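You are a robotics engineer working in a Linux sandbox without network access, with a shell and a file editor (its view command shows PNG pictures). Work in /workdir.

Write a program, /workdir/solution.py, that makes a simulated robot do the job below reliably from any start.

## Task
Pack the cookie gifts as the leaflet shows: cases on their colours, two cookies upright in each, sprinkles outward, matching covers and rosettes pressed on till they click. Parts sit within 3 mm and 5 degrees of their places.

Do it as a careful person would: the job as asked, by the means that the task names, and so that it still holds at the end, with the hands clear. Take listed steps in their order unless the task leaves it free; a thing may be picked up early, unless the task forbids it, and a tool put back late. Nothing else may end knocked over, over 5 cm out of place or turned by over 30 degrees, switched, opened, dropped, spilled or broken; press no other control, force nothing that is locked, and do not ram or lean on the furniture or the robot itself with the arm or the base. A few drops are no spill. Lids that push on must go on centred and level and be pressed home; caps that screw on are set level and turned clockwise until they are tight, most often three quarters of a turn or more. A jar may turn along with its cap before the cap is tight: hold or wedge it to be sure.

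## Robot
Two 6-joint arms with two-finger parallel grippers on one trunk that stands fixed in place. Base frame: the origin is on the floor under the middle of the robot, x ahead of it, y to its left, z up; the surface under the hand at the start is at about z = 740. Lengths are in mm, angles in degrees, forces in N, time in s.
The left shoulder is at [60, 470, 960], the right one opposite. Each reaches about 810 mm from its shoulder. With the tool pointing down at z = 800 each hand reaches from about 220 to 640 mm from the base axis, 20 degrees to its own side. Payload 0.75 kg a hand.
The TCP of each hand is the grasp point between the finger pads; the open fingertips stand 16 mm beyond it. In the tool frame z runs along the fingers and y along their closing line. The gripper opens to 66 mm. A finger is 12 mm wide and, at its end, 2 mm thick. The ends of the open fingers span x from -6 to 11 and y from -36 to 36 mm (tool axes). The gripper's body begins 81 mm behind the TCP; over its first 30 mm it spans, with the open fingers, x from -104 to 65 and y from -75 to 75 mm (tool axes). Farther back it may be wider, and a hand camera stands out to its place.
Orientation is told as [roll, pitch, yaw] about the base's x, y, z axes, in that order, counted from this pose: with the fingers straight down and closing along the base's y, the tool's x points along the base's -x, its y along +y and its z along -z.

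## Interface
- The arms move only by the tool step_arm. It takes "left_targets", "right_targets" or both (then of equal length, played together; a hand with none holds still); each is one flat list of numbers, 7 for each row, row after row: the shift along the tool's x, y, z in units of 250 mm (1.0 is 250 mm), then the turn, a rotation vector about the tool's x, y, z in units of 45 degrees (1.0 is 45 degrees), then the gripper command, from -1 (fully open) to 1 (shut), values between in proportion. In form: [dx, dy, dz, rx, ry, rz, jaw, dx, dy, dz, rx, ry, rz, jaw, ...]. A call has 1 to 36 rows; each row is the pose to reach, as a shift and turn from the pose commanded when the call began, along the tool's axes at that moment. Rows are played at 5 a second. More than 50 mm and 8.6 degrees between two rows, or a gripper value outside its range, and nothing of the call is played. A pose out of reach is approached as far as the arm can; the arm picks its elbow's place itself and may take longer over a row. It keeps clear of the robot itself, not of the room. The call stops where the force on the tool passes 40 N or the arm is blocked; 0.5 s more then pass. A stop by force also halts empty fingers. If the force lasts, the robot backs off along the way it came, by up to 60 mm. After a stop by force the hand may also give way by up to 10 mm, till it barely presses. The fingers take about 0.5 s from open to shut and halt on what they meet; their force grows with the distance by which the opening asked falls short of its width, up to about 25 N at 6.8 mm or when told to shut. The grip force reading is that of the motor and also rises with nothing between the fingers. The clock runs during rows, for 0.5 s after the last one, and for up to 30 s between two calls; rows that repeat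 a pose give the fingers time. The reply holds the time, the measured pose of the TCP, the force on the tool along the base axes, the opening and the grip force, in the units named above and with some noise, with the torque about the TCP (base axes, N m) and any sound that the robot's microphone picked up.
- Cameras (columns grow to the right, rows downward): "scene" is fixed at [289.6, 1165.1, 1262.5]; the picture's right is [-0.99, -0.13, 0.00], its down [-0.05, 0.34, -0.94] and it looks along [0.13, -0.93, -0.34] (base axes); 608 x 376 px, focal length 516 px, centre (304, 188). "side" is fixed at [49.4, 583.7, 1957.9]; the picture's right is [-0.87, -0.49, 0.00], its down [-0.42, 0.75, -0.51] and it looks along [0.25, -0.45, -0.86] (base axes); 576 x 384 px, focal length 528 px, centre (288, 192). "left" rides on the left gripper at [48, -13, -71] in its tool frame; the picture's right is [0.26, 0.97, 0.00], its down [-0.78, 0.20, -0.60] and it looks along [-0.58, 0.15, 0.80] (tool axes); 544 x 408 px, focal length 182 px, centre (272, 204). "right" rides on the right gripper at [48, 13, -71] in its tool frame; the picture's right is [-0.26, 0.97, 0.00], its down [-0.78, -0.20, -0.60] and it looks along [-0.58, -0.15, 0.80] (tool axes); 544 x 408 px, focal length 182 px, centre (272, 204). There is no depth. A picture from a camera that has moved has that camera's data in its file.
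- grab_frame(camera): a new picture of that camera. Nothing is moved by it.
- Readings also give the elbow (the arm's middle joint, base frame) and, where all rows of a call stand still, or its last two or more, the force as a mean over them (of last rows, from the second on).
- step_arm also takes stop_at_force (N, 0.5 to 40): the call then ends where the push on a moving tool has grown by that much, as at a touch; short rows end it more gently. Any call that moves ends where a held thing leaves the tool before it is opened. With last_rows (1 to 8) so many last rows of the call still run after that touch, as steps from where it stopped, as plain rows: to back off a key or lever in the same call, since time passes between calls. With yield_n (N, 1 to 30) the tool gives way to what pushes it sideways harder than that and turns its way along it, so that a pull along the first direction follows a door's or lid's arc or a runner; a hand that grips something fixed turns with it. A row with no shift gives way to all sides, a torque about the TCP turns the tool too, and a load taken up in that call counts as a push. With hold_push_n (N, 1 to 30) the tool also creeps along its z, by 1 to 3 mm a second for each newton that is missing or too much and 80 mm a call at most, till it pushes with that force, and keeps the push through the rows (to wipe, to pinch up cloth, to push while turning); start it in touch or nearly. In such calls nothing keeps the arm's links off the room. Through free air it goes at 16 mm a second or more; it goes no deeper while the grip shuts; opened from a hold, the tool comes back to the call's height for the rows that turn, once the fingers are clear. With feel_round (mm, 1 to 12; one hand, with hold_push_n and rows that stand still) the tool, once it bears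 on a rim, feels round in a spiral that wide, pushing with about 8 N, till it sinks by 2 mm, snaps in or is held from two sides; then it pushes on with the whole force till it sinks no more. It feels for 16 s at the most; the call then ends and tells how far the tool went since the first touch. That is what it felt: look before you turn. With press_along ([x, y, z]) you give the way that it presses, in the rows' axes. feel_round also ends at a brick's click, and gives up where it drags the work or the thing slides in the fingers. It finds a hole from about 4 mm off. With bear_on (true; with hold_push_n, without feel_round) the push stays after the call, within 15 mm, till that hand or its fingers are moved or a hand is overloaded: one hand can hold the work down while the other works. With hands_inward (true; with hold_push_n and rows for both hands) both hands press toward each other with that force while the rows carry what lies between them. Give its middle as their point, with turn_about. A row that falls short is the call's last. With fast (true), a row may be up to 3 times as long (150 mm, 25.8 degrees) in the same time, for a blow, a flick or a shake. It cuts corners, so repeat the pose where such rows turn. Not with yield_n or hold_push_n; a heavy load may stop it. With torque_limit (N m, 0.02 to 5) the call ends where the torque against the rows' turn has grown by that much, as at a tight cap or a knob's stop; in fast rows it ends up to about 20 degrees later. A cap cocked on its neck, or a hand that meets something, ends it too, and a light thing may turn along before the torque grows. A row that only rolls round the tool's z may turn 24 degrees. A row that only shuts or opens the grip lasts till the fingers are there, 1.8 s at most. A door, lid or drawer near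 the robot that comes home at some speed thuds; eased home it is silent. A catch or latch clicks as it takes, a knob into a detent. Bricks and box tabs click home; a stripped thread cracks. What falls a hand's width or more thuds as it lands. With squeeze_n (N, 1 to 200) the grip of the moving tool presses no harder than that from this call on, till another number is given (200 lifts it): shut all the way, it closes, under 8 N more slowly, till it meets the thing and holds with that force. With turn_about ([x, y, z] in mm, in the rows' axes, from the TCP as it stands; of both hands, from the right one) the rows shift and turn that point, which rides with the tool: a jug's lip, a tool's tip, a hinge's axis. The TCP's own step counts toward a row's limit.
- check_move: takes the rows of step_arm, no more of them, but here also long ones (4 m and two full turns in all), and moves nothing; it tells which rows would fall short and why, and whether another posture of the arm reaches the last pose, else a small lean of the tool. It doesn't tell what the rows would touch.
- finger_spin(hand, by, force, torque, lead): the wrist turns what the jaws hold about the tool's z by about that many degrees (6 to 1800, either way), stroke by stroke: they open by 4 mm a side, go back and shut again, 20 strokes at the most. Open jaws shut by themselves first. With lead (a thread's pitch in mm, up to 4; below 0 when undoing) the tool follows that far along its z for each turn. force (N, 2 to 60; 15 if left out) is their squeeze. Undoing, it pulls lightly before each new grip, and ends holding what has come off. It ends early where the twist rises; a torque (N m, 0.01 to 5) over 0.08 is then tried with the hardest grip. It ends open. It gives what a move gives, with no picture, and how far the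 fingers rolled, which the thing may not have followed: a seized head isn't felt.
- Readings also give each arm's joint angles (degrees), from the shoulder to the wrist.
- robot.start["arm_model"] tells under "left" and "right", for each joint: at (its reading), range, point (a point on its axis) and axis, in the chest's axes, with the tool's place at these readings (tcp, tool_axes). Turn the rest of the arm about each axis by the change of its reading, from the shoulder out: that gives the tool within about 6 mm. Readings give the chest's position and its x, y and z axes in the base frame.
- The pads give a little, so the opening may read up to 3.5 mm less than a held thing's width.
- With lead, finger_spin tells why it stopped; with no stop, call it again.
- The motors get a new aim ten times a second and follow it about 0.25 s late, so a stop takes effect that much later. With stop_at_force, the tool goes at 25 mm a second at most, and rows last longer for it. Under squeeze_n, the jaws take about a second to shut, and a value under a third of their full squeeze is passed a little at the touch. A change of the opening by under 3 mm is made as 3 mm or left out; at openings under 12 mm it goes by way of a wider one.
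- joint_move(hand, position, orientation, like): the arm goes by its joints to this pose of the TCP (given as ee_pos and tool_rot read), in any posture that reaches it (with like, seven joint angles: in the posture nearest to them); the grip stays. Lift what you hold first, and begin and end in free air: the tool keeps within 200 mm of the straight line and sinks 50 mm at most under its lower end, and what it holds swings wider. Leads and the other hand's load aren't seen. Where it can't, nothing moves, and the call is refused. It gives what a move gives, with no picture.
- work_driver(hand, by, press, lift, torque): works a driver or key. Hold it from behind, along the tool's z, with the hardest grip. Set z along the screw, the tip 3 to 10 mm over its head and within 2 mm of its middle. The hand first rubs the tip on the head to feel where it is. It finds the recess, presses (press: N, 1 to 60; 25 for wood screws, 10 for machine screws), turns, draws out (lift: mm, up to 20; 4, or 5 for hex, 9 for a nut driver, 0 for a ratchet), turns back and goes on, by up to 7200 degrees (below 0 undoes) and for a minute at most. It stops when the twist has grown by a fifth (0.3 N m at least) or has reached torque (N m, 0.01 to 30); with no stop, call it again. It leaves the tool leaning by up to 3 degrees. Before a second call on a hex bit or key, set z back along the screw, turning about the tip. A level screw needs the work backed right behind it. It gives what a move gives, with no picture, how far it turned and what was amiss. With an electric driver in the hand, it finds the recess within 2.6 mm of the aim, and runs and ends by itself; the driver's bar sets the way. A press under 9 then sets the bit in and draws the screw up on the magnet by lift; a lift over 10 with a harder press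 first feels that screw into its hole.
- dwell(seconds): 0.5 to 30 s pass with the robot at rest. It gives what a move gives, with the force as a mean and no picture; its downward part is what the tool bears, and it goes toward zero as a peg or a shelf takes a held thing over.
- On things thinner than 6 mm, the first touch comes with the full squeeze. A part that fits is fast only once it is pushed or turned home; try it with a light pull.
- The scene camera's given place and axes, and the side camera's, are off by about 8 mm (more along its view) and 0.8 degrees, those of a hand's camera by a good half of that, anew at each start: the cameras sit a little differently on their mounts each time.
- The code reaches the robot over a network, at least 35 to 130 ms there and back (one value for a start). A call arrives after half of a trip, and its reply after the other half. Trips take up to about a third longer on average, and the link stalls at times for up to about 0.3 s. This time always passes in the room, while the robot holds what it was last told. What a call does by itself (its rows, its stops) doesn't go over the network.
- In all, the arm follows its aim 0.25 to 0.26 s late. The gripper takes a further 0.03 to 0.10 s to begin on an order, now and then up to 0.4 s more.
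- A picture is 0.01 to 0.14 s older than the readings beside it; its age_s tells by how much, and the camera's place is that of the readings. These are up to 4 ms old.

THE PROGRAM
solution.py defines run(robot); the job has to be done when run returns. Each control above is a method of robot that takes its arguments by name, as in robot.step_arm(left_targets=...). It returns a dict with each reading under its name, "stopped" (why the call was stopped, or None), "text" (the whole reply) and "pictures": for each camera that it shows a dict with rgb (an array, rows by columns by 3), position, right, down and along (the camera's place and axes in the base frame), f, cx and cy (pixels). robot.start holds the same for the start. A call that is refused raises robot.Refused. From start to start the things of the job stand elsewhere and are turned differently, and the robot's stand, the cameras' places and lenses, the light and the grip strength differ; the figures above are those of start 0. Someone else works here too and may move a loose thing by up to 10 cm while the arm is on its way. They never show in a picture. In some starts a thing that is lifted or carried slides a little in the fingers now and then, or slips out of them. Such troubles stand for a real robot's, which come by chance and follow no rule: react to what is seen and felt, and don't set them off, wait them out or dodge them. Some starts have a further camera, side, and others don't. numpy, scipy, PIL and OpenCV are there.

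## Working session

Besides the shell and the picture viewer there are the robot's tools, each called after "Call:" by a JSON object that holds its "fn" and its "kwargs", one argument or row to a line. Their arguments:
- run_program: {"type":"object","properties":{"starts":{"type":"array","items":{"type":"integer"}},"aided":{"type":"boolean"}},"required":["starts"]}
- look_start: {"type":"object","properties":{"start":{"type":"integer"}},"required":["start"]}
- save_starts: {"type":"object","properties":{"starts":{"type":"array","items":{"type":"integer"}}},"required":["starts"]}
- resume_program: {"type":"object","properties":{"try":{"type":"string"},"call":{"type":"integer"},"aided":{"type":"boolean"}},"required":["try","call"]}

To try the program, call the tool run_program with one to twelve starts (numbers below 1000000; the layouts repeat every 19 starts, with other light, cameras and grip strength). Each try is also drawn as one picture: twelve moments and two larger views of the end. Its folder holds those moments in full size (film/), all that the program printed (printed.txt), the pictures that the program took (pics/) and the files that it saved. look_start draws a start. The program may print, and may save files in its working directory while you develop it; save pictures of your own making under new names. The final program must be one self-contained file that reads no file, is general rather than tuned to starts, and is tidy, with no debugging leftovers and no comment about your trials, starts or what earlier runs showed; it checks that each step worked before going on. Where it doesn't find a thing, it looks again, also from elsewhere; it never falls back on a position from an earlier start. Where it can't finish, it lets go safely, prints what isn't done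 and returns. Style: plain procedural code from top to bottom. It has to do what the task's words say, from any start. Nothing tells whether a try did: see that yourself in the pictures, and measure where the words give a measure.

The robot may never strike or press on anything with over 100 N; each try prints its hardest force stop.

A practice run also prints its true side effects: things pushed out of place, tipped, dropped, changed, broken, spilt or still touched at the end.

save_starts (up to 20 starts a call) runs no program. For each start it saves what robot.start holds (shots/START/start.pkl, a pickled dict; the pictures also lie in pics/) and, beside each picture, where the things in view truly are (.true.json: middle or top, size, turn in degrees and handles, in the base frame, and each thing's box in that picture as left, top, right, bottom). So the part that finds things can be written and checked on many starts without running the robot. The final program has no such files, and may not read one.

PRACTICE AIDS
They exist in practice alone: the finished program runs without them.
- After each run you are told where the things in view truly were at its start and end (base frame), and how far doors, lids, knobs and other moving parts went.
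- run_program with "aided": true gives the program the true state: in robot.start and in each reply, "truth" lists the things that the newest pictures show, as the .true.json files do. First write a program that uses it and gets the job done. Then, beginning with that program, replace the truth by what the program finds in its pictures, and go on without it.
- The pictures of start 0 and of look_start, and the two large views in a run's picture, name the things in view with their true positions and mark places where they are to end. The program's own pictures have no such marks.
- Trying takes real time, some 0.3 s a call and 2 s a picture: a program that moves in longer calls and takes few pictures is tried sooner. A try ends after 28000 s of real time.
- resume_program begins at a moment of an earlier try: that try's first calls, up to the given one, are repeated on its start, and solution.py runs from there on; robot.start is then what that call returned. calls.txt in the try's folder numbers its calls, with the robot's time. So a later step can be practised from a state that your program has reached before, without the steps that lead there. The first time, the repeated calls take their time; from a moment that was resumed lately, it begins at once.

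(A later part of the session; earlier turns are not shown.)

```bash
cd /workdir && cat src/e_search.py src/f_scene.py
```

```text
# ---------------------------------------------------------------- searching for things

def ramp(value, zero, one):
    return np.clip((value - zero) / (one - zero), 0, 1)


def colour_map(view, colour):
    """How much each pixel looks like this colour, from 0 to 1."""
    if "colours" not in view:
        r, g, b = cv2.split(cv2.GaussianBlur(view["image"], (0, 0), 0.6) + 4)
        hue = (g - b) / (abs(r - np.minimum(g, b)) + 2)
        rose = ramp(hue, 0.36, 0.22) * ramp(g / r, 0.92, 0.82) * ramp(r, 35, 55)
        view["colours"] = dict(
            white=ramp(np.minimum(b, g) / r, 0.7, 0.82) * ramp(g, 90, 140) * ramp(b / r, 1.2, 1.08),
            teal=ramp(g / r, 1.02, 1.15) * ramp(b / g, 1.08, 1.0),
            pink=rose * ramp(b / r, 0.3, 0.55), red=rose * ramp(b / r, 0.72, 0.45), rose=rose,
            wood=ramp(hue, 0.2, 0.33) * ramp(g / r, 0.92, 0.86),
            icing=ramp(g / r, 0.85, 0.91) * ramp(b / g, 0.95, 0.88) * ramp(g, 110, 150),
            gold=ramp(b / r, 0.46, 0.34) * ramp(g / r, 0.45, 0.6))
    return 1 - view["colours"][colour[4:]] if colour.startswith("not ") else view["colours"][colour]


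def plan_view(views, colour, z, corner, size, cell):
    """The colour map of a level plane, seen from above and averaged over the views."""
    total, weight = np.full(size[::-1], 0.003, np.float32), np.full(size[::-1], 0.01, np.float32)
    for view in views:
        plane = (inv(view_camera(view)) @ shift(*corner, z))[:3, [0, 1, 3]] * (cell, cell, 1)
        lens = np.array([[view["focal"], 0, view["centre"][0]], [0, view["focal"], view["centre"][1]], [0, 0, 1]])
        depth = plane[2, 0] * np.arange(size[0]) + plane[2, 1] * np.arange(size[1])[:, None] + plane[2, 2]
        value, clear = (cv2.warpPerspective(image, lens @ plane, size, flags=cv2.INTER_LINEAR | cv2.WARP_INVERSE_MAP)
                        for image in (colour_map(view, colour), 1 - finger_mask(view)))
        clear *= (depth > 20) * (250 / np.maximum(depth, 120)) ** 2
        total += value * clear
        weight += clear
    return total / weight


def patch_spots(form):
    return np.reshape([(x, y, z) for _, z, x, y in form["patches"]], (-1, 3))


def turned_round(form, z):
    """Level attitudes of a shape at this height."""
    step = min(7.5, 270 / norm(patch_spots(form)[:, :2]).max())
    return [level(0, 0, z, yaw) for yaw in np.arange(0, form["period"], step)]


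def tipped(form, tilt):
    """Attitudes of a shape that is tipped by this much, any way, and rests on the board or on a low thing."""
    tips = [spin(y=tilt) @ spin(z=way) for way in range(0, form["period"] if tilt else 1, 30)]
    return [level(0, 0, floor - carry(tip, form["points"])[:, 2].min(), yaw) @ tip
            for tip in tips for floor in BOARD_Z + np.array([-2, 10, 22]) for yaw in range(0, 360, 15)]


def likely_places(views, form, centre, half, attitudes, count):
    """The poses within centre +- half at which the shape's patches match best, in one of these attitudes."""
    cell, maps = 2.5, {}
    spots = np.array([carry(attitude, patch_spots(form)) for attitude in attitudes])
    margin = int(abs(spots[..., :2]).max() / cell) + 2
    inner = (2 * np.array(half) / cell).astype(int)
    corner, size = np.subtract(centre, half) - margin * cell, tuple(int(n) for n in inner + 2 * margin)
    best, which = np.zeros(inner[::-1], np.float32), np.zeros(inner[::-1], int)
    for k, cells in enumerate(np.round(spots / (cell, cell, 1)).astype(int) + (margin, margin, 0)):
        score = 0
        for (colour, *_), (i, j, z) in zip(form["patches"], cells):
            if (colour, z) not in maps:
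                maps[colour, z] = plan_view(views, colour, z, corner, size, cell)
            score = score + maps[colour, z][j:j + inner[1], i:i + inner[0]]
        which[score > best] = k
        best = np.maximum(best, score)
    places = []
    for _ in range(count):
        j, i = np.unravel_index(np.argmax(best), best.shape)
        places.append(shift(*(corner + (np.array([i, j]) + margin) * cell)) @ attitudes[which[j, i]])
        cv2.circle(best, (int(i), int(j)), 6, 0, -1)
    return places


def refine(views, thing, others, reach=6.0, spread=(8, 8, 4, 6, 6, 10)):
    """The thing's pose fitted to its edges, the share of them that fit, and how many were in view."""
    sightings = [(view, thing["shape"], blockers(view, others)) for view in views]
    eyes = [inv(view_camera(view)) for view in views]
    depth = min(norm(carry(eye, thing["pose"][:3, 3])) for eye in eyes)
    radius = max(3.0, reach * views[0]["focal"] / depth)
    x, covariance, fits = adjust(sightings, lambda x: [eye @ nudged(thing, x) for eye in eyes],
                                 np.array(spread)[thing["free"]], np.geomspace(radius, 2.5, 5))
    fit, seen = fits.sum(0)
    return dict(pose=nudged(thing, x), share=fit / max(seen, 1), seen=seen, doubt=np.sqrt(np.diag(covariance)))


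def colour_share(views, form, place, others):
    """How well the shape's patches that are in view show their colours, from 0 to 1."""
    values = []
    for view in views:
        points = carry(inv(view_camera(view)) @ place, patch_spots(form))
        clear = in_picture(view, points) & ~hidden(points, blockers(view, others))
        pixels = np.round(project(view, points)).astype(int)
        values += [colour_map(view, form["patches"][k][0])[pixels[k, 1], pixels[k, 0]] for k in np.flatnonzero(clear)]
    return float(np.sum(values) + 0.5) / (len(values) + 1)


# ---------------------------------------------------------------- the scene

THINGS = {}
FLAT, ANY_WAY = [0, 1, 2, 5], [0, 1, 2, 3, 4, 5]    # the directions in which a fit may move a thing
LOOSE = ("case", "cover", "rosette", "disc")


def add_thing(name, kind, form, place, colour=None, base=None):
    THINGS[name] = dict(name=name, kind=kind, colour=colour, shape=form, pose=place, base=base,
                        free=FLAT, sure=True, tries=0)
    return THINGS[name]


def of_kind(*kinds):
    return [t for t in THINGS.values() if t["kind"] in kinds]


def family(thing):
    """The thing and all that sits in it or on it."""
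    return [thing] + [u for t in THINGS.values() if t["base"] == thing["name"] for u in family(t)]


def others(*things):
    return [t for t in THINGS.values() if t["kind"] != "board" and all(t["name"] != u["name"] for u in things)]


def load_of(hand):
    return next((t for t in THINGS.values() if "held" in t and t["hand"] == hand), None)


def vacant_slots(*holders):
    """The sites (base, seat) in these racks or cases in which no cookie stands."""
    return [(base, seat) for base in holders for seat in SLOTS[base["kind"]]
            if all(apart(base["pose"] @ seat, t["pose"])[0] > 10 for t in family(base)[1:])]


def lose(thing):
    """Notes that a thing may have fallen."""
    thing.update(base=None, sure=False)
    if thing["kind"] == "cookie":
        thing.update(kind="disc", shape=disc_shape(), pose=thing["pose"] @ inv(LYING))


@contextlib.contextmanager
def counted(thing):
    """Counts the tries with a thing that go wrong, so that the next one goes about it differently."""
    thing["tries"] += 1
    yield
    thing["tries"] -= 1


def relocate(thing, place):
    change = place @ inv(thing["pose"])
    for member in family(thing):
        member["pose"] = twist(untwist(change @ member["pose"]))


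def assembly(thing):
    """One shape for the thing's whole family."""
    parts = [(t["shape"], inv(thing["pose"]) @ t["pose"]) for t in family(thing)]
    form = dict(thing["shape"], patches=[], points=np.concatenate([carry(T, f["points"]) for f, T in parts]),
                contrast=np.concatenate([f["contrast"] for f, _ in parts]),
                solids=np.concatenate([f["solids"] @ inv(T) for f, T in parts]))
    for key in ("along", "inward"):
        form[key] = np.concatenate([f[key] @ T[:3, :3].T for f, T in parts])
    for k, (part, T) in enumerate(parts):
        for colour, z, x, y in part["patches"]:
            spot = carry(T, (x, y, z))
            spots_above = [carry(inv(U), spot) for _, U in parts[k + 1:]]
            if not any(np.all(abs(s[:2]) < f["high"][:2] + 2) for s, (f, _) in zip(spots_above, parts[k + 1:])):
                form["patches"].append((colour, round(spot[2]), *spot[:2]))
    return form


def footprint(thing, place):
    return carry(place, box(*(2 * thing["shape"]["high"][:2]), 0, 0))


def on_board(thing, place, margin=0.0):
    spots = carry(inv(THINGS["board"]["pose"]), footprint(thing, place))[:, :2]
    return bool(np.all(abs(spots) < np.array(BOARD_SIZE) / 2 - margin))


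def resting(thing, place):
    """The ways (pose, free directions) in which a thing may lie there: flat, or tipped over the board's edge."""
    flat, board = level(*place[:2, 3], BOARD_Z, yaw_of(place)), THINGS["board"]["pose"]
    local = carry(inv(board), flat[:3, 3])[:2]
    axis = np.argmax(abs(local) - np.array(BOARD_SIZE) / 2)
    beyond, outward = abs(local[axis]) - BOARD_SIZE[axis] / 2, board[:3, axis] * np.sign(local[axis])
    if beyond < -8 or thing["kind"] not in LOOSE:
        return [(flat, FLAT)]
    extent = max((footprint(thing, flat) - flat[:3, 3]) @ outward) if thing["kind"] != "rosette" else 15.0
    hinge = shift(*(flat[:3, 3] - beyond * outward))
    angle = np.degrees(np.arctan2(BOARD_Z - TABLE_Z, max(extent + beyond, 15)))
    ways = [(flat, FLAT)] * int(beyond < 8)
    ways += [(hinge @ pose(turn=np.cross((0, 0, angle), outward)) @ inv(hinge) @ flat, ANY_WAY)] * int(beyond < extent + 6)
    return ways + [(shift(z=TABLE_Z - BOARD_Z) @ flat, ANY_WAY)] * int(beyond > extent - 6)


def best_fit(views, thing, starts, possible=None, **how):
    """The best of the fits that begin at these (pose, free directions), scored by edges and colours together."""
    form, rest = assembly(thing), others(*family(thing))
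    fits = [dict(pose=thing["pose"], free=thing["free"], share=0, colour=0, seen=0, score=0)]
    for start, free in starts:
        fit = refine(views, dict(shape=form, pose=start, free=free), rest, **how)
        fit.update(free=free, colour=colour_share(views, form, fit["pose"], rest))
        fit["score"] = (fit["share"] + fit["colour"]) * min(1, fit["seen"] / (20 * len(views))) ** 0.5
        if possible is None or possible(thing, fit["pose"]):
            fits.append(fit)
    return max(fits, key=lambda f: f["score"])


def convincing(fit):
    return fit["score"] > 1.05 and fit["share"] > 0.42


def thorough_fit(views, thing, starts):
    """The best fit; where that is a poor one, fits that begin all round it have their chance as well."""
    fit = best_fit(views, thing, starts)
    if fit["share"] < 0.6:
        ring = [spin(z=way) @ shift(4.5) @ spin(z=-way) for way in range(0, 360, 60)]
        starts = [(fit["pose"] @ step @ spin(z=turn), fit["free"]) for step in ring for turn in start_turns(thing)]
        fit = max(fit, best_fit(views, thing, starts), key=lambda f: f["score"])
    return fit


def start_turns(thing):
    return (0, 15, -15) if thing["kind"] == "rosette" else (0,)


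def unclaimed(places, thing):
    """Those of the places at which nothing else is known to be."""
    known = [t for t in others(*family(thing)) if t["sure"] and "held" not in t]
    middle = (0, 0, min(thing["shape"]["high"][2] / 2, 8))
    return [place for place in places if distance_to(carry(place, [middle]), known) > 0.6 * middle[2]]


def candidates(views, thing, centre, half, count):
    """Where near the centre the thing may lie, as (pose, free directions)."""
    form = assembly(thing)
    places = unclaimed(likely_places(views, form, centre, half, turned_round(form, BOARD_Z), count + 8), thing)
    return [way for place in places[:count] for turn in start_turns(thing)
            for way in resting(thing, place @ spin(z=turn))]


def accept(thing, fit):
    """Takes over a fit, if it is convincing; the thing's frame stays turned as it was, as far as it can."""
    say('fit', thing['name'], *((untwist(inv(thing['pose'])@fit['pose']@spin(z=wrap(yaw_of(fit["pose"]) - yaw_of(thing["pose"]),thing['shape']['period'])-yaw_of(fit["pose"]) + yaw_of(thing["pose"]))).round(1), 'share %.2f col %.2f n %d'%(fit['share'],fit['colour'],fit['seen'])) if 'pose' in fit else ()), '' if convincing(fit) else 'BAD')  #dbg
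    if not convincing(fit):
        return False
    turned = yaw_of(inv(thing["pose"]) @ fit["pose"])
    relocate(thing, fit["pose"] @ spin(z=wrap(turned, thing["shape"]["period"]) - turned))
    thing.update(free=fit["free"], sure=True)
    return True


def root_of(thing):
    return root_of(THINGS[thing["base"]]) if thing["base"] else thing


def locate(views, thing, half=14):
    """Finds a thing that stands on the table, at most half away from where it was."""
    near = candidates(views, thing, thing["pose"][:2, 3], (half, half), 2 if half < 30 else 4)
    return accept(thing, thorough_fit(views, thing, [(thing["pose"], thing["free"])] + near))


def can_lean(thing, place):
    """Whether a thing can rest like this: inside nothing, and touching something or standing on its edge."""
    around = [t for t in others(thing) if t["sure"]]
    points = carry(place, thing["shape"]["points"])
    if points[:, 2].min() < TABLE_Z - 4 or distance_to(points, around) < -5:
        return False
    return distance_to(carry(place, bulk(thing)), around) < 5 or tilt_of(place) > 80


def locate_fallen(views, thing, half):
    """Finds a thing that may have fallen from where it was, and may lean on something."""
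    form, centre = thing["shape"], thing["pose"][:2, 3]
    flat = thorough_fit(views, thing, candidates(views, thing, centre, (half, half), 3))
    places = [shift(z=-fall) @ thing["pose"] for fall in range(0, 50, 8)]
    for tilt in range(0, 91 if thing["kind"] == "disc" else 55, 18):
        places += unclaimed(likely_places(views, form, centre, (half, half), tipped(form, tilt), 8), thing)[:2]
    fit = best_fit(views, thing, [(place, ANY_WAY) for place in places], can_lean, spread=(8, 8, 8, 12, 12, 12))
    for _ in range(2):
        nudges = [(fit["pose"] @ twist(step), ANY_WAY) for step in np.r_[np.eye(6), -np.eye(6)] * (3, 3, 4, 9, 9, 9)]
        fit = max(fit, best_fit(views, thing, nudges, can_lean, reach=4), key=lambda f: f["score"])
    say('fallen', 'flat %.2f any %.2f' % (flat['score'], fit['score']), 'tilt %.0f' % tilt_of(fit['pose']), fit['pose'][:3, 3].round())  #dbg
    if tilt_of(fit["pose"]) < 5:
        fit.update(pose=level(*fit["pose"][:3, 3], yaw_of(fit["pose"])), free=FLAT)
    return accept(thing, fit if fit["score"] > flat["score"] + 0.08 else flat)


def locate_in_slot(views, disc):
    """Tells whether a fallen cookie has dropped into a slot near by. Then it is a cookie again."""
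    cookie, fits = dict(disc, kind="cookie", shape=cookie_shape(), pose=disc["pose"] @ LYING), []
    for base, seat in vacant_slots(*of_kind("rack", "case")):
        place = base["pose"] @ seat
        if norm((place - cookie["pose"])[:2, 3]) < 45:
            place = place @ spin(z=180 * (place[:3, 1] @ cookie["pose"][:3, 1] < 0))
            fit = best_fit(views, cookie, [(place, ANY_WAY)], reach=4, spread=(2, 2, 2, 4, 4, 4))
            say('in slot', base['name'], untwist(inv(place) @ fit['pose']).round(1), 'share %.2f col %.2f n %d' % (fit['share'], fit['colour'], fit['seen']))  #dbg
            if convincing(fit) and fit["colour"] > 0.55:
                fits.append((-fit["score"], len(fits), base, place))
    if fits:
        _, _, base, place = min(fits)
        disc.update(cookie, pose=place, base=base["name"] if base["kind"] == "rack" else None, free=FLAT, sure=True)
    return bool(fits)


def locate_part(views, thing):
    """Finds any thing near where it was: a cookie by its rack, a gift by itself, as it has play in the stand."""
    root = root_of(thing)
    if root is thing or root["kind"] != "stand":
        return locate(views, root)
    case = next(t for t in of_kind("case") if any(u is thing for u in family(t)))
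    before = case["pose"]
    near = likely_places(views, assembly(case), before[:2, 3], (9, 9), turned_round(case["shape"], before[2, 3]), 1)[0]
    if not accept(case, best_fit(views, case, [(before, FLAT), (near, FLAT)], reach=4)):
        return locate(views, root)
    moved = shift(*(case["pose"] - before)[:3, 3])
    relocate(case, inv(moved) @ case["pose"])
    relocate(root, moved @ root["pose"])
    return True


def sprinkles_side(view, cookie):
    """Above zero where more pink specks show on the cookie's +y side than on the other."""
    r, g, b = cv2.split(view["image"])
    specks = ramp((b - g) / (r + 20), -0.03, 0.06) * ramp(r, 50, 90)
    counts = []
    for side in (1, -1):
        grid = np.stack(np.meshgrid(np.arange(-20, 21, 0.5), side * np.arange(3.5, 7, 0.5), (34, 40, 46)), -1)
        points = carry(inv(view_camera(view)) @ cookie["pose"], grid.reshape(-1, 3))
        counts.append(sample(specks, project(view, points)[None]).mean())
    say('sprinkles', np.round(counts,3))  #dbg
    return counts[0] - counts[1]
```

```bash
cd /workdir && cat src/g_motion.py src/h_survey.py
```

```text
# ---------------------------------------------------------------- moving clear of things

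HIGH_Z = 880.0                                      # an empty hand at this height passes over everything


def box_points(low, high, spacing):
    """Points on the surface of a box."""
    axes = [np.linspace(a, b, int((b - a) / spacing) + 2) for a, b in zip(low, high)]
    points = np.stack(np.meshgrid(*axes), -1).reshape(-1, 3)
    return points[np.any((points == low) | (points == high), 1)]


def finger_points(width):
    depths = np.array([0, 4, 8, 13, 19, 26, 34, 44, 56, 70, 83])[:, None, None] / 83
    rings = FINGER_HULL[:4] * (1 - depths) + FINGER_HULL[4:8] * depths
    points = np.concatenate([rings, (rings + rings[:, [1, 3, 0, 2]]) / 2]).reshape(-1, 3) + (0, width / 2, 0)
    return np.concatenate([points, points * (1, -1, 1)])


HAND_BODY = np.concatenate([box_points((-104, -75, -111), (65, 75, -81), 18),
                            box_points((30, -35, -100), (68, 35, -58), 18),
                            box_points((-104, -75, -200), (75, 75, -112), 40)])


def bulk(thing):
    return box_points(thing["shape"]["low"], thing["shape"]["high"], 12)


def distance_to(points, things):
    """How near the points come to any of the things."""
    least = 1000.0
    for thing in things:
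        local = carry(inv(thing["pose"]), points)
        local = local[norm(local - np.clip(local, thing["shape"]["low"], thing["shape"]["high"])) < 50]
        if len(local):
            solids = thing["shape"]["solids"]
            least = min(least, (solids[..., :3] @ local.T + solids[..., 3:]).max(1).min())
    return least


def room_for_body(T):
    """How far the gripper's body stays from the board, the things and the leaflet behind the board."""
    points = carry(T, HAND_BODY)
    x, y, z = carry(inv(THINGS["board"]["pose"]), points).T
    leaflet = np.maximum(BOARD_SIZE[0] / 2 + 60 + 0.45 * z - x, abs(y) - 260)
    return min(z.min(), leaflet.min(), distance_to(points, others()))


def room_for_hand(T, width, obstacles):
    """How far the hand stays from the obstacles; the fingertips may come right down to the board."""
    fingers = carry(T, finger_points(width))
    floor = min(distance_to(fingers, of_kind("board")), fingers[:, 2].min() - TABLE_Z)
    return min(distance_to(fingers, obstacles), floor + 5.5, room_for_body(T) - 8)


def leaning(x, y, z, yaw, lean=0.0, toward=0.0):
    """A tool pose whose fingers point down and by lean toward the given bearing."""
    return pose((x, y, z), carry(spin(z=toward), (0, -lean, 0))) @ spin(z=yaw) @ DOWN


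def raised(hand, T, z):
    """The pose at no less than this height, drawn toward the shoulder as far as the arm's reach demands."""
    T = shift(z=max(z - T[2, 3], 0)) @ T
    d = wrist_of(T) - SHOULDER[hand]
    excess = norm(d[:2]) - np.sqrt(REACH ** 2 - d[2] ** 2)
    return shift(*(-max(excess, 0) * unit(d[:2]))) @ T


def park(hand):
    load = load_of(hand)
    travel(hand, leaning(260, SIDE[hand] * 490, 860 if load else 1000, 0), load)


def passes(hand, goals, load):
    """Whether hand and load clear everything between the first of these poses and the last."""
    points = np.concatenate([finger_points(ARM[hand]["width"]), carry(load["held"], bulk(load))])
    start, end = (inverse(hand, T) - ARM[hand]["offset"] for T in goals)
    for q in [start] + path_to(hand, start, end, 15):
        T = forward(hand, q + ARM[hand]["offset"])
        spots = carry(T, points)
        if spots[:, 2].min() < BOARD_Z + 12 or distance_to(spots, others(load)) < 12 or room_for_body(T) < 15:
            return False
    return True


def travel(hand, goal, load=None):
    """Moves to a pose over everything, once the other hand is away. A load is carried as low as may be."""
    other = HANDS[1 - HANDS.index(hand)]
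    if SIDE[other] * tool_pose(other)[1, 3] < 400 and SIDE[hand] * goal[1, 3] < 400:
        park(other)
    ends = tool_pose(hand), goal
    far, turned = apart(*ends)
    if far < 25 and turned < 15:
        return move(hand, goal, stride=12)
    z = HIGH_Z
    if load:
        z = next((z for z in np.arange(min(T[2, 3] for T in ends), 940, 10)
                  if passes(hand, [raised(hand, T, z) for T in ends], load)), 940)
    return move(hand, *[raised(hand, T, z) for T in ends if T[2, 3] < z - 2], goal, stride=28 if load else 38)


# ---------------------------------------------------------------- choosing how to take a thing

# The height of the fingertips over a thing's underside, the opening on the way there, and its width.
GRIP_Z = {"case": 11.5, "cookie": 39.0, "disc": 1.0, "cover": 20.0, "rosette": 7.0, "stand": 13.0}
OPENING = {"case": 66.0, "cookie": 20.0, "disc": 66.0, "cover": 66.0, "rosette": 52.0, "stand": 38.0}
WIDTH = {"case": 50.8, "cookie": 8.3, "disc": 55.0, "cover": 51.2, "rosette": 34.0, "stand": 18.5}
ROUND = ("rosette", "disc")
STEP_BACK = 55.0                                    # from a grasp to where the hand looks at it
SHOVE_GAP = 8.0                                     # between the fingers and a case that they are about to shove
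LAST_RESORT = 150.0                                 # the extra cost of a grasp that a case may slip from


def grasp_at(z, turn, lean, roll=0.0, x=0.0, y=0.0):
    """The tool in a thing's frame: turned about the vertical, leaning about its closing line, rolled across it."""
    rise = 6.5 * abs(np.sin(np.radians(lean))) + 22 * abs(np.sin(np.radians(roll)))
    return shift(x, y, z + rise) @ spin(z=turn) @ spin(x=roll) @ spin(y=lean) @ DOWN @ inv(TIPS)


def true_grasps(kind):
    """Grasps with the pads flat on the thing, and what each costs. A disc is taken slantwise, to be stood up."""
    if kind == "disc":
        return [(abs(lean - 40) + 0.05 * turn, grasp_at(GRIP_Z[kind], turn, way * lean, x=-0.1 * lean))
                for turn, way in ((0, 1), (180, -1)) for lean in range(32, 57, 4)]
    turns = range(0, 360, 45 if kind == "rosette" else 180)
    return [(abs(lean), grasp_at(GRIP_Z[kind], turn, lean)) for turn in turns for lean in range(-28, 29, 4)]


def rough_grasps(kind):
    """Grasps that reach farther; the thing turns to the pads as they close."""
    if kind == "rosette":
        return [(abs(lean), grasp_at(GRIP_Z[kind], turn, lean))
                for turn in range(0, 360, 15) for lean in range(-44, 45, 4)]
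    if kind == "disc":
        return [(abs(lean) + 4 * z, grasp_at(z, turn, lean))
                for z in (1, 4.5) for turn in range(0, 360, 18) for lean in range(-52, 53, 4)]
    grasps = []
    for skew, roll in itertools.product((0, -9, 9, -18, 18), (0, -8, 8, -14, 14, -20, 20, -26, 26)):
        slant = abs(skew) + abs(roll)
        if slant < 27 and (kind == "cover" or abs(roll) < 9):
            cost = 1.2 * abs(skew) + 2 * abs(roll) + LAST_RESORT * (kind == "case" and slant > 9)
            for z, turn, x in itertools.product((5, 12) if kind == "case" else (16,), (0, 180), (0, -14, 14)):
                y = 0.04 * roll * np.cos(np.radians(turn))
                grasps += [(cost + z + 0.5 * abs(x) + abs(lean), grasp_at(z, turn + skew, lean, roll, x, y))
                           for lean in range(-48, 49, 6)]
    return grasps


def effort(hand, T):
    """What it costs to work at a pose and a step back from it: the straighter the arm, the less exact it is."""
    if not (reachable(hand, T) and reachable(hand, T @ shift(z=-STEP_BACK))):
        return np.inf
    return 0.6 * max(norm(wrist_of(T) - SHOULDER[hand]) - 560, 0)


def plan_placing(thing, place, targets):
    """The cheapest way (cost, hand, grasp, target's number) to take a thing from a place straight to a target."""
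    ways = []
    for hand in HANDS:
        for cost, grasp in true_grasps(thing["kind"]):
            cost += effort(hand, place @ grasp)
            for k, target in enumerate(targets) if cost < np.inf else ():
                roll = inverse(hand, place @ grasp)[5] - inverse(hand, target @ grasp)[5]
                ways.append((cost + effort(hand, target @ grasp) + 0.02 * abs(roll), hand, grasp, k))
    obstacles = [t for t in others(thing) if t["name"] != thing["base"]]
    for cost, hand, grasp, k in sorted((w for w in ways if w[0] < np.inf), key=lambda w: w[0])[:80]:
        if room_for_hand(place @ grasp, OPENING[thing["kind"]], obstacles) > 3 and room_for_body(targets[k] @ grasp) > 6:
            return cost, hand, grasp, k
    return np.inf, None, None, None


def free_spots(thing, keep_clear):
    """Level poses on the board with some room around them, and how much; the nearest first."""
    board, around, spots = THINGS["board"]["pose"], others(thing), []
    turns = [t for t in sorted(range(-180, 180, 30), key=abs) if wrap(t, thing["shape"]["period"]) == t]
    for x, y in itertools.product(np.arange(-125, 60, 15), np.arange(-400, 401, 20)):
        spot = carry(board, (x, y, 0))
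        spots.append((norm(spot[:2] - thing["pose"][:2, 3]) + 0.5 * x, tuple(spot)))
    for _, spot in sorted(spots):
        if distance_to(np.add([spot], (0, 0, 8)), around + keep_clear) > 30:
            for turn in turns:
                place = level(*spot, yaw_of(thing["pose"]) + turn)
                if on_board(thing, place, 3):
                    points = carry(place, bulk(thing))
                    yield place, min(distance_to(points, around), distance_to(points, keep_clear) - 12)


def squared(thing, held):
    """The thing's pose in the tool's frame once it has turned and moved to lie flat between the pads."""
    middle = carry(held, (0, 0, GRIP_Z[thing["kind"]]))
    turn = np.cross(held[:3, 1], (0, np.sign(held[1, 1]), 0)) * (thing["kind"] not in ROUND)
    return pose(middle * (1, 0, 1), unit(turn) * np.degrees(np.arcsin(norm(turn)))) @ shift(*-middle) @ held


def cheapest_grasps(thing, grasps, opening):
    """A few ways (cost, hand, grasp) for each hand that have room; other ones after a try that failed."""
    ways, skip = [], thing["tries"] % 4
    for hand in HANDS:
        costs = sorted(((cost + effort(hand, thing["pose"] @ grasp), hand, grasp) for cost, grasp in grasps),
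                       key=lambda way: way[0])
        roomy = (way for way in costs
                 if way[0] < np.inf and room_for_hand(thing["pose"] @ way[2], opening, others(thing)) > 2)
        ways += list(itertools.islice(roomy, 5 + skip))[-5:]
    return sorted(ways, key=lambda way: way[0])


def plan_fetching(thing, ways, targets, keep_clear):
    """One of the ways (hand, grasp, spot) to take a thing to a free spot from which it can go to a target."""
    spots = list(free_spots(thing, keep_clear))
    for limit, gap, goals in ((20, 24, targets), (35, 16, targets), (50, 12, targets), (1000, 12, [])):
        for spot in (place for place, room in spots if room > gap):
            for cost, hand, grasp in ways:
                T = spot @ inv(squared(thing, inv(grasp)))
                if (cost - ways[0][0] + effort(hand, T) < limit
                        and room_for_hand(T, OPENING[thing["kind"]], others(thing)) > 5):
                    if not goals or plan_placing(thing, spot, goals)[0] < limit + 10:
                        return hand, grasp, spot
                    break
    raise Trouble(f"there is no way to fetch the {thing['name']}")


def touches_behind(case, turn):
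    """Places for the shut fingers just off the middle of the case's side that faces -y, once turned so."""
    side, touches = footprint(case, spin(z=-turn))[:, 1].min(), []
    for yaw, lean in itertools.product(range(0, 360, 15), range(-52, 53, 4)):
        touch = grasp_at(4, yaw, lean)
        points = carry(touch, finger_points(0))
        points = points[points[:, 2] < CASE_TOP + 4]
        front = points[points[:, 1] > points[:, 1].max() - 1.5].mean(0)
        touches.append((abs(lean) + 0.2 * abs(wrap(yaw, 90)),
                        spin(z=turn) @ shift(-front[0], side - front[1] - SHOVE_GAP) @ touch))
    return touches


def awkwardness(case, place):
    """What it would cost to take a case that has come to lie about there."""
    grasps, costs = rough_grasps("case"), []
    for turn in (-8, 8):
        ways = cheapest_grasps(dict(case, pose=place @ spin(z=turn)), grasps, OPENING["case"])
        costs.append(ways[0][0] if ways else 2 * LAST_RESORT)
    return np.mean(costs) + 0.5 * min(norm(place[:3, 3] - shoulder) for shoulder in SHOULDER.values())


def plan_shoving(case):
    """A way (hand, touch, stroke) to shove a case, square to one of its sides, to a better place; or None."""
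    best, plan = awkwardness(case, case["pose"]) - 10, None
    for turn in range(0, 360, 90):
        push = (case["pose"] @ spin(z=turn))[:3, 1]
        ways = cheapest_grasps(case, touches_behind(case, turn), 0)
        for length in (25, 50, 75, 100):
            place, stroke = shift(*(length * push)) @ case["pose"], (length + SHOVE_GAP) * push
            ends = [shift(*stroke) @ case["pose"] @ touch for _, _, touch in ways]
            ways = [way for way, T in zip(ways, ends)
                    if effort(way[1], T) < np.inf and room_for_hand(T, 0, others(case)) > 2]
            if not ways or not on_board(case, place, -10) or distance_to(carry(place, bulk(case)), others(case)) < 12:
                break
            cost = awkwardness(case, place)
            if cost < best:
                best, plan = cost, (*ways[0][1:], stroke)
    return plan


# ---------------------------------------------------------------- looking for things

# Where the left hand looks from: position, yaw, lean and the way it leans. The right hand mirrors it.
SURVEY = ((430, 200, 990, 60, 10, 0), (330, 330, 1000, 0, -10, 0), (540, 420, 1000, 0, 12, 0),
          (440, 120, 1010, 0, 3, -40), (540, 100, 960, -85, 20, -40), (400, 60, 980, -120, 5, -50))


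def survey(lift=0.0):
    """Views of the whole table from both hands."""
    views = []
    for hand in HANDS:
        s = SIDE[hand]
        if load_of(hand):
            continue
        set_jaw(hand, OPEN)
        for x, y, z, yaw, lean, toward in SURVEY:
            travel(hand, raised(hand, leaning(x, s * y, z + lift, s * yaw, lean, s * toward), 0))
            views.append(look(hand))
    return views


def look_over(spot):
    """Three views of a spot from the nearer free hand."""
    hand, views = min(HANDS, key=lambda h: (bool(load_of(h)), -SIDE[h] * spot[1])), []
    toward = np.degrees(np.arctan2(*(spot[:2] - SHOULDER[hand][:2])[::-1]))
    for yaw in (-80, 0, 80):
        travel(hand, raised(hand, leaning(*spot[:2], BOARD_Z + 170, toward + yaw, 5, toward), 0))
        set_jaw(hand, OPEN)
        views.append(look(hand))
    return views


def calibrate(views):
    """Calibrates cameras, arms and colours on the fingers and the board."""
    own = {hand: [view for view in views if view["hand"] == hand] for hand in HANDS}
    for hand in HANDS:
        calibrate_mount(hand, own[hand])
    board = add_thing("board", "board", board_shape(), level(450, 20, BOARD_Z, 0))
    for radii in ((90, 90, 60, 60, 40, 40, 25, 15), (15, 8, 4, 2.5)):
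        calibrate_arms(views, [board], radii, (40, 80, 0.01, 0, 0, 2))
    for hand in HANDS:
        gain = BOARD_COLOUR / np.median([board_colour(view, board) for view in own[hand]], 0)
        ARM[hand]["gain"] = ARM[hand]["gain"] * gain
        for view in own[hand]:
            view["image"] *= gain.astype(np.float32)


def fit_anywhere(views, thing):
    return thorough_fit(views, thing, candidates(views, thing, THINGS["board"]["pose"][:2, 3], (260, 560), 3))


def find_anywhere(views, *things):
    """Finds things on the whole table. Of two that look alike, the one that fits better is placed first."""
    for thing in things:
        thing["sure"] = False
    for thing in sorted(things, key=lambda t: -fit_anywhere(views, t)["score"]) if len(things) > 1 else things:
        fit = fit_anywhere(views, thing)
        if not accept(thing, fit) and fit["score"] > 0.8:
            closer = look_over(fit["pose"][:3, 3])
            accept(thing, thorough_fit(closer, thing, candidates(closer, thing, fit["pose"][:2, 3], (40, 40), 3)))
    return all(thing["sure"] for thing in things)


def find_all(views):
    """Finds the things of the job; for what does not show, the hands look again from other heights."""
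    lifts = [-60, 40]

    def find(kind, *entries):
        things = [add_thing(name, kind, form, np.eye(4), colour) for name, form, colour in entries]
        while not find_anywhere(views, *things) and lifts:
            views.extend(survey(lifts.pop(0)))
        for thing in things:
            if not thing["sure"]:
                print(f"The {THINGS.pop(thing['name'])['name']} is not to be found.")

    find("stand", ("stand", stand_shape(), None))
    for k in (1, 2):
        find("rack", (f"rack {k}", rack_shape(full=True), None))
    find("case", *((colour + " case", case_shape(colour), colour) for colour in COLOURS))
    calibrate_arms(views, list(THINGS.values()), (8, 5, 3, 2.5, 2.5), (10, 10, 0.01, 3, 3, 5))
    for k, (rack, seat) in enumerate(itertools.product(of_kind("rack"), SLOTS["rack"])):
        facing = rack["pose"] @ spin(z=180 * (rack["pose"][0, 1] > 0))
        add_thing(f"cookie {k + 1}", "cookie", cookie_shape(), facing @ seat, base=rack["name"])
        rack["shape"] = rack_shape()
    find("cover", *((colour + " cover", cover_shape(colour), colour) for colour in COLOURS))
    for k in (1, 2, 3):
        find("rosette", (f"rosette {k}", rosette_shape(), None))


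def search(thing, views=()):
    """Looks for a thing that is not where it was: nearby first, then over the whole table."""
    if thing["kind"] == "cookie":
        lose(thing)
    if views and locate(views, thing, 130):
        return
    spot = thing["pose"][:3, 3]
    views = look_over(spot)
    if thing["sure"] and locate(views, thing, 170):
        return
    if thing["kind"] in LOOSE:
        for neighbour in others(thing):
            if neighbour["sure"] and not neighbour["base"] and distance_to([spot], [neighbour]) < 50:
                locate(views, neighbour)
        if (thing["kind"] == "disc" and locate_in_slot(views, thing)) or locate_fallen(views, thing, 120):
            return
    if not find_anywhere(survey(), thing) and not find_anywhere(survey(-60), thing):
        if thing["kind"] != "stand":
            for member in family(thing):
                del THINGS[member["name"]]
        raise Trouble(f"the {thing['name']} is not to be found")


def find_lost():
    """Finds what may have fallen. A disc that has stayed upright is a cookie again."""
    for thing in [t for t in THINGS.values() if not t["sure"]]:
        search(thing)
        if thing["kind"] == "disc" and tilt_of(thing["pose"] @ LYING) < 24:
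            thing.update(kind="cookie", shape=cookie_shape(), pose=thing["pose"] @ LYING, free=FLAT)
```

```bash
cd /workdir && cat src/i_handling.py
```

```text
# ---------------------------------------------------------------- taking and placing things

COOKIE_JAW = 6.9                                    # holds a cookie with a quarter of the force that breaks it
# Heights over its seat: a held thing clears the gifts beside it, and it is about to touch the seat's rim.
CLEAR_Z = {"case": 40.0, "cookie": 64.0, "disc": 62.0, "cover": 64.0, "rosette": 40.0}
ENTRY_Z = {"case": 12.0, "cookie": 25.0, "disc": 19.0, "cover": 12.0, "rosette": 9.0}
RELEASE = dict(OPENING, cookie=14.0, rosette=46.0)
PUSH_AT = {"cover": (COVER_TOP, 24.0), "rosette": (15.0, 0.0)}      # height of its top, opening of the fingers
LEAST_WIDTH = {"case": 39.0, "cookie": 7.4, "disc": 46.0, "cover": 41.0, "rosette": 27.0, "stand": 14.0}
SQUEEZE = {"case": 13.0, "disc": 8.0, "cover": 17.0, "rosette": 22.0, "stand": 25.0}       # newtons
# How far a held thing may be off its expected pose, along and about its own axes.
HELD_SPREAD = {"case": (3, 0.3, 3, 0.15, 4, 0.4), "cookie": (3, 0.01, 0.01, 0.01, 1.5, 0.01),
               "disc": (3, 1, 3, 3, 5, 4), "cover": (3, 0.3, 3, 0.15, 4, 0.4), "rosette": (3, 0.6, 3, 0.7, 0.7, 0.7)}
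PADS_GIVE = 1.0


def approach(hand, thing, grasp, opening):
    """Brings the fingers to a thing, looking at it on the way. Returns by how much they miss their place."""
    planned = thing["pose"]
    if thing["kind"] == "cookie":
        set_jaw(hand, 0, squeeze_n=200)             # the gripper counts its steps from here
    set_jaw(hand, opening)
    travel(hand, planned @ grasp @ shift(z=-STEP_BACK))
    for back in (STEP_BACK, 26):
        if back < STEP_BACK:
            move(hand, thing["pose"] @ grasp @ shift(z=-back), stride=12)
        view = look(hand)
        seen = locate_part([view], thing)
        if not seen:
            search(root_of(thing), [view])
        far, turned = apart(planned, thing["pose"])
        if far > 12 or turned > 25:
            raise Trouble(f"the {thing['name']} has moved")
        if thing["kind"] == "cookie" and sprinkles_side(view, thing) < -0.03:
            thing["pose"] = thing["pose"] @ spin(z=180)
            raise Trouble(f"the {thing['name']} faces the other way")
        if not seen:
            travel(hand, thing["pose"] @ grasp @ shift(z=-STEP_BACK))
            set_jaw(hand, opening)
    if abs(grasp[2, 1]) > 0.2:                      # rolled fingers have little room beside the thing
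        settle(hand, thing["pose"] @ shift(z=14) @ grasp, TIPS[:3, 3], 1.0)
    e = settle(hand, thing["pose"] @ grasp, TIPS[:3, 3], 1.0)
    say('at grasp', e)  #dbg
    return norm(e)


def grip(hand, thing, grasp):
    """Closes the fingers on a thing. Tells whether they hold it."""
    if approach(hand, thing, grasp, OPENING[thing["kind"]]) > 4:
        return False
    if thing["kind"] == "cookie":
        set_jaw(hand, COOKIE_JAW)
    else:
        set_jaw(hand, 0, squeeze_n=SQUEEZE[thing["kind"]])
    say('closed', ARM[hand]['width'], ARM[hand]['grip'])  #dbg
    return holds(hand, thing)


def holds(hand, thing):
    kind = thing["kind"]
    return ARM[hand]["grip"] > 2 and LEAST_WIDTH[kind] < ARM[hand]["width"] < 1.12 * WIDTH[kind] + 3


def squeezed(thing, width):
    """The thing's shape in the grip: cases and covers give across their width."""
    form = thing["shape"]
    if thing["kind"] not in ("case", "cover"):
        return form
    by_lip = thing["kind"] == "case" and width < CASE_LIP[1]
    scale = min((width + PADS_GIVE) / (CASE_LIP[1] if by_lip else WIDTH[thing["kind"]]), 1)
    return dict(form, points=form["points"] * (1, scale, 1), solids=form["solids"] / (1, scale, 1, 1))


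def slips(thing, tool):
    """Other poses that a held thing may have slid or swung to."""
    place, grip = thing["pose"], carry(tool, TIPS[:3, 3])
    if thing["kind"] == "cookie":
        return [place @ shift(x) for x in (-2.5, 2.5)]
    return [pose(grip - (0, 0, slid), swung * tool[:3, 1]) @ shift(*-grip) @ place
            for slid in (0, 4, 8, -4) for swung in ((0,) if thing["kind"] == "rosette" else (0, -9, 9))]


def find_held(hand, thing):
    """Looks at how the thing sits in the fingers, where it can only slide and swing. Returns the view."""
    if not holds(hand, thing):
        raise Trouble(f"the {thing['name']} is no longer in the fingers")
    view = look(hand)
    thing["pose"] = view_tool(view) @ squared(thing, thing["held"])
    if thing["kind"] == "cookie":
        form = cookie_end_shape(np.sign((inv(thing["pose"]) @ view_camera(view))[0, 3]))
    else:
        form = squeezed(thing, ARM[hand]["width"])
    model, how = dict(thing, shape=form), dict(reach=4.5, spread=HELD_SPREAD[thing["kind"]])
    fit = best_fit([view], model, [(thing["pose"], ANY_WAY)], **how)
    if fit["share"] < 0.65:
        restarts = [(place, ANY_WAY) for place in slips(thing, view_tool(view))]
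        fit = max(fit, best_fit([view], model, restarts, **how), key=lambda f: f["share"] - 0.08 * (f is not fit))
    say('held', untwist(inv(thing['pose'])@fit['pose']).round(1), 'share %.2f col %.2f n %d'%(fit['share'],fit['colour'],fit['seen']), 'w', ARM[hand]['width'])  #dbg
    thing["doubts"] = thing["doubts"] + 1 if fit["share"] < 0.45 else 0
    if not thing["doubts"]:
        thing.update(pose=fit["pose"], held=inv(view_tool(view)) @ fit["pose"])
    return view


def pick(hand, thing, grasp):
    if not grip(hand, thing, grasp):
        lose(thing)
        raise Trouble(f"the fingers missed the {thing['name']}")
    ROBOT["heard"] = ""
    thing.update(held=squared(thing, inv(tool_pose(hand)) @ thing["pose"]), base=None, hand=hand, doubts=0)
    move(hand, raised(hand, tool_pose(hand), tool_pose(hand)[2, 3] + 30), stride=8)
    find_held(hand, thing)


def let_go(hand, thing, opening):
    """Opens the fingers, draws them back and returns a view of the thing."""
    held = thing.pop("held")
    if thing["kind"] not in ("case", "cookie"):
        relax(hand)
    relocate(thing, tool_pose(hand) @ held)
    set_jaw(hand, opening)
    for _ in range(3):
        if ARM[hand]["width"] < opening - 5:        # the fingertips are caught beside the thing
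            say('CAUGHT', ARM[hand]['width'])  #dbg
            set_jaw(hand, ARM[hand]["width"] - 4)
            move(hand, shift(z=3) @ tool_pose(hand), stride=3, free=False)
            set_jaw(hand, opening)
    move(hand, tool_pose(hand) @ shift(z=-STEP_BACK), stride=12)
    return look(hand)


def leave_on_board(hand, thing, opening):
    """Lets go of a thing on the board, and finds where it has come to rest."""
    view = let_go(hand, thing, opening)
    relocate(thing, level(*thing["pose"][:2, 3], BOARD_Z, yaw_of(thing["pose"])))
    thing["free"] = FLAT
    if not locate([view], thing):
        search(thing, [view])


def set_down(hand, thing, spot):
    """Puts the held thing on a free spot; from a little higher if it may hang askew."""
    travel(hand, shift(z=18) @ spot @ inv(thing["held"]), thing)
    find_held(hand, thing)
    move(hand, shift(z=8 if thing["doubts"] else -0.5) @ spot @ inv(thing["held"]), stride=5, free=False)
    leave_on_board(hand, thing, RELEASE[thing["kind"]])


def shove(case, hand, touch, stroke):
    approach(hand, case, touch, 0)
    r = move(hand, shift(*stroke) @ case["pose"] @ touch, stride=8, free=False)
    say('shoved', r[hand + '_ft_force'])  #dbg
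    case.update(held=inv(tool_pose(hand)) @ shift(*(stroke - SHOVE_GAP * unit(stroke))) @ case["pose"], hand=hand)
    leave_on_board(hand, case, 0)


def fetch(thing, targets, keep_clear):
    """Brings a thing to a free spot and returns True; a case that no safe grasp reaches is only shoved nearer."""
    ways = cheapest_grasps(thing, rough_grasps(thing["kind"]), OPENING[thing["kind"]])
    if thing["kind"] == "case" and thing["pose"][2, 3] < BOARD_Z + 4 and all(w[0] > LAST_RESORT for w in ways):
        plan = plan_shoving(thing)
        if plan:
            say('SHOVE', thing['name'], thing['pose'][:2, 3], plan[0], 'lean %.0f' % (180 - tilt_of(plan[1])), plan[2])  #dbg
            shove(thing, *plan)
            return False
    hand, grasp, spot = plan_fetching(thing, ways, targets, keep_clear)
    say('FETCH', thing['name'], hand, 'cost %.0f lean %.0f' % (ways[0][0], 180 - tilt_of(grasp)), spot[:2, 3], round(yaw_of(spot)))  #dbg
    pick(hand, thing, grasp)
    set_down(hand, thing, spot)
    return True


def lookouts(hand, thing, base, seat):
    """Tool poses beside and over the seat; first those from which the held thing hides the least of the base."""
    form, view, ways = assembly(base), look(hand), []
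    near = norm(form["points"][:, :2] - seat[:2, 3]) < 60
    for x, y in itertools.product((0, -25, 25, -50, 50), (0, -60, 60)):
        place = base["pose"] @ shift(x, y, CLEAR_Z[thing["kind"]]) @ seat
        T = place @ inv(thing["held"])
        if reachable(hand, T) and room_for_body(T) > 8 and distance_to(carry(place, bulk(thing)), others(thing)) > 7:
            view["q"] = inverse(hand, T) - ARM[hand]["offset"]
            solids = blockers(view, others(thing, *family(base)) + [dict(thing, pose=place)])
            seen = near[outline(view, form, inv(view_camera(view)) @ base["pose"], solids)[0]].sum()
            ways.append((0.3 * np.hypot(x, y) + effort(hand, T @ shift(z=STEP_BACK / 2)) - seen, len(ways), T))
    say('lookouts', len(ways), [round(-w[0]) for w in sorted(ways)[:3] if w[0] < 1e9])  #dbg
    return [T for _, _, T in sorted(ways)]


def off_seat(hand, thing, base, seat):
    """How the held thing lies from its seat, in the base's axes, both seen in one picture."""
    view = find_held(hand, thing)
    fitted = THINGS[base["base"]] if base["kind"] == "cover" else base
    before = untwist(inv(base["pose"] @ seat) @ thing["pose"]).round(1)  #dbg
    accept(fitted, best_fit([view], fitted, [(fitted["pose"], FLAT)], reach=2, spread=(0.3, 0.3, 0.3, 0, 0, 0.15)))
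    say('  OFF', before, untwist(inv(base["pose"] @ seat) @ thing["pose"]).round(1)); truth(thing, base)  #dbg
    return untwist(shift(*-seat[:3, 3]) @ inv(base["pose"]) @ thing["pose"] @ inv(seat) @ shift(*seat[:3, 3]))


def line_up(hand, thing, base, seat):
    """Holds the thing just over the rim of its seat. Tells whether that worked."""
    for _ in range(4):
        goal = shift(z=ENTRY_Z[thing["kind"]]) @ base["pose"] @ seat @ inv(thing["held"])
        e = settle(hand, goal, thing["held"][:3, 3])
        say('settled', e)  #dbg
        off = off_seat(hand, thing, base, seat)
        if thing["doubts"] > 1 and thing["kind"] != "cookie":
            raise Trouble(f"the {thing['name']} sits askew in the fingers")
        if norm(off[:2]) < 0.7 and abs(off[5]) < 1.2 and abs(off[4]) < 2:
            break
    return norm(off[:2]) < 2.5 and norm(off[3:]) < 4


def clicked():
    return "click" in ROBOT["heard"] or "snap" in ROBOT["heard"]


def press_home(hand, goal):
    """Presses straight down, ever harder, until the catch clicks."""
    with contextlib.suppress(Trouble):              # a stop by force ends the pressing
        move(hand, goal, stride=4, free=False)
        aim = inverse(hand, ARM[hand]["aim"])
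        levers = np.degrees(numeric_jacobian(lambda q: forward(hand, q)[2:3, 3], ARM[hand]["q"])[1][0]) / 1000
        for force in range(4, 33, 4):
            if clicked() or (force > 8 and tool_pose(hand)[2, 3] > goal[2, 3] + 6):
                break
            r = play(hand, [aim - SOFTNESS * levers * (force - 2), aim - SOFTNESS * levers * force])
            say('press', force, r[hand + '_ft_force'], (tool_pose(hand)[:3, 3] - goal[:3, 3]).round(1), ROBOT['heard'])  #dbg
    return clicked()


def lower(hand, thing, base, seat):
    """Lowers the held thing into its seat. Tells whether it went in."""
    kind = thing["kind"]
    goal = base["pose"] @ seat @ inv(thing["held"])
    move(hand, shift(z=CLEAR_Z[kind]) @ goal, shift(z=ENTRY_Z[kind] + 8) @ goal, stride=15)
    if not line_up(hand, thing, base, seat):
        return False
    goal = shift(*(base["pose"] @ seat - tool_pose(hand) @ thing["held"])[:3, 3]) @ tool_pose(hand)
    if kind in PUSH_AT and press_home(hand, goal):
        return True
    if kind not in PUSH_AT:
        low = carry(inv(base["pose"]) @ goal, finger_points(ARM[hand]["width"]))[:, 2].min()
        spare = max(STAND_TOP + 0.5 - low, -0.5) if kind == "case" else -0.5
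        say('spare', spare)  #dbg
        move(hand, shift(z=min(spare, 3)) @ goal, stride=4, free=False)
    off = off_seat(hand, thing, base, seat)
    return off[2] < 8 if kind in ("cookie", "disc") else off[2] < 5.5 and abs(off[4]) < 5 and norm(off[:2]) < 3


def push_home(hand, thing):
    """Presses a cover or rosette that sits loose on its seat with the fingertips, from above."""
    height, opening = PUSH_AT[thing["kind"]]
    goals = [thing["pose"] @ level(0, 0, height, turn) @ spin(y=lean) @ shift(np.clip(-lean / 3, -6, 6)) @ DOWN @ inv(TIPS)
             for lean in sorted(range(-30, 31, 3), key=abs) for turn in (90, -90, 0, 180)]
    goal = next((T for T in goals if effort(hand, T) < 20 and room_for_body(T) > 6), None)
    if goal is not None:
        set_jaw(hand, opening)
        move(hand, shift(z=30) @ goal, stride=15)
        settle(hand, shift(z=5) @ goal, carry(inv(goal) @ thing["pose"], (0, 0, height)), 1.0)
        press_home(hand, goal)
        move(hand, shift(z=30) @ tool_pose(hand), stride=10, free=False)
    return clicked()


def leave_seated(hand, thing, base, seat):
    """Lets go of a thing in its seat, and checks that it stays there."""
    loose = thing["kind"] in PUSH_AT and not clicked()
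    thing.update(base=None if loose else base["name"], free=FLAT)
    view = let_go(hand, thing, RELEASE[thing["kind"]])
    thing.update(pose=base["pose"] @ seat, base=base["name"])
    fit = best_fit([view], thing, [(thing["pose"], ANY_WAY)], reach=4, spread=(3, 3, 3, 4, 4, 4))
    far, turned = apart(thing["pose"], fit["pose"])
    say('PLACED', thing['name'], untwist(inv(thing["pose"]) @ fit["pose"]).round(1), 'share %.2f col %.2f n %d'%(fit['share'],fit['colour'],fit['seen'])); truth(thing, base)  #dbg
    if thing["kind"] not in PUSH_AT and (fit["share"] < 0.4 or fit["score"] < 0.95 or far > 4.5 or turned > 7):
        lose(thing)
        raise Trouble(f"the {thing['name']} does not sit right")
    locate_part([view], thing)
    if loose:
        thing["base"] = None
        if not push_home(hand, thing):
            lose(thing)
            raise Trouble(f"the {thing['name']} does not click")
        thing["base"] = base["name"]


def insert(hand, thing, base, seat):
    """Brings the held thing to its seat, with a few tries from different sides."""
    planned = base["pose"]
    for lookout in lookouts(hand, thing, base, seat)[:4]:
        travel(hand, lookout, thing)
        view = find_held(hand, thing)
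        if not locate_part([view], base):
            search(root_of(base), [view])
        elif apart(planned, base["pose"])[0] < 25:
            if lower(hand, thing, base, seat):
                return leave_seated(hand, thing, base, seat)
            say('NOT HOME'); truth(thing, base)  #dbg
            clear = (base["pose"] @ seat @ inv(thing["held"]))[2, 3] + CLEAR_Z[thing["kind"]]
            move(hand, raised(hand, tool_pose(hand), clear), stride=8, free=False)
        if apart(planned, base["pose"])[0] >= 25:
            raise Trouble(f"the {base['name']} has moved")
    raise Trouble(f"the {thing['name']} does not go into its place")


def deliver(thing, sites):
    """Brings a thing to one of the sites (base, seat), by way of a free spot if it lies awkwardly."""
    ready = thing["kind"] not in LOOSE
    for _ in range(5):
        targets = [base["pose"] @ seat for base, seat in sites]
        cost, hand, grasp, k = plan_placing(thing, thing["pose"], targets)
        if hand and (ready or (cost < 45 and thing["free"] == FLAT)):
            say('DELIVER', thing['name'], hand, 'lean %.0f cost %.0f' % (180 - tilt_of(grasp), cost))  #dbg
            pick(hand, thing, grasp)
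            return insert(hand, thing, *sites[k])
        if ready:
            break
        ready = fetch(thing, targets, [])
    raise Trouble(f"the {thing['name']} is out of reach")


def lay_aside(hand, thing):
    """Sets the held thing down on the nearest free spot."""
    for spot, room in free_spots(thing, []):
        T = spot @ inv(thing["held"])
        if room > 15 and effort(hand, T) < 20 and room_for_hand(T, OPENING[thing["kind"]], others(thing)) > 5:
            return set_down(hand, thing, spot)
    raise Trouble(f"there is no room for the {thing['name']}")


def put_back(hand, cookie):
    """Puts the held cookie back into a rack, or else aside."""
    sites = [(rack, seat @ spin(z=turn)) for rack, seat in vacant_slots(*of_kind("rack")) for turn in (0, 180)]
    costs = [effort(hand, rack["pose"] @ seat @ inv(cookie["held"])) for rack, seat in sites]
    if cookie["tries"] > 3 or min(costs, default=np.inf) == np.inf:
        return lay_aside(hand, cookie)
    with counted(cookie):
        insert(hand, cookie, *sites[np.argmin(costs)])


def free_hand(hand):
    """Gets a hand empty and up after a step went wrong."""
    thing = load_of(hand)
    if not thing:
        pass
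    elif thing["kind"] == "stand":
        leave_on_board(hand, thing, OPEN if ARM[hand]["width"] > 30 else RELEASE["stand"])
    elif not holds(hand, thing):
        thing["pose"] = tool_pose(hand) @ thing.pop("held")
        say('DROPPED', thing['name'], thing['pose'][:3, 3])  #dbg
        lose(thing)
    elif thing["kind"] == "cookie":
        put_back(hand, thing)
    else:
        lay_aside(hand, thing)
    if tool_pose(hand)[2, 3] < HIGH_Z - 5:
        set_jaw(hand, ARM[hand]["width"] + 12)
        move(hand, raised(hand, tool_pose(hand), HIGH_Z), stride=15, free=False)
```

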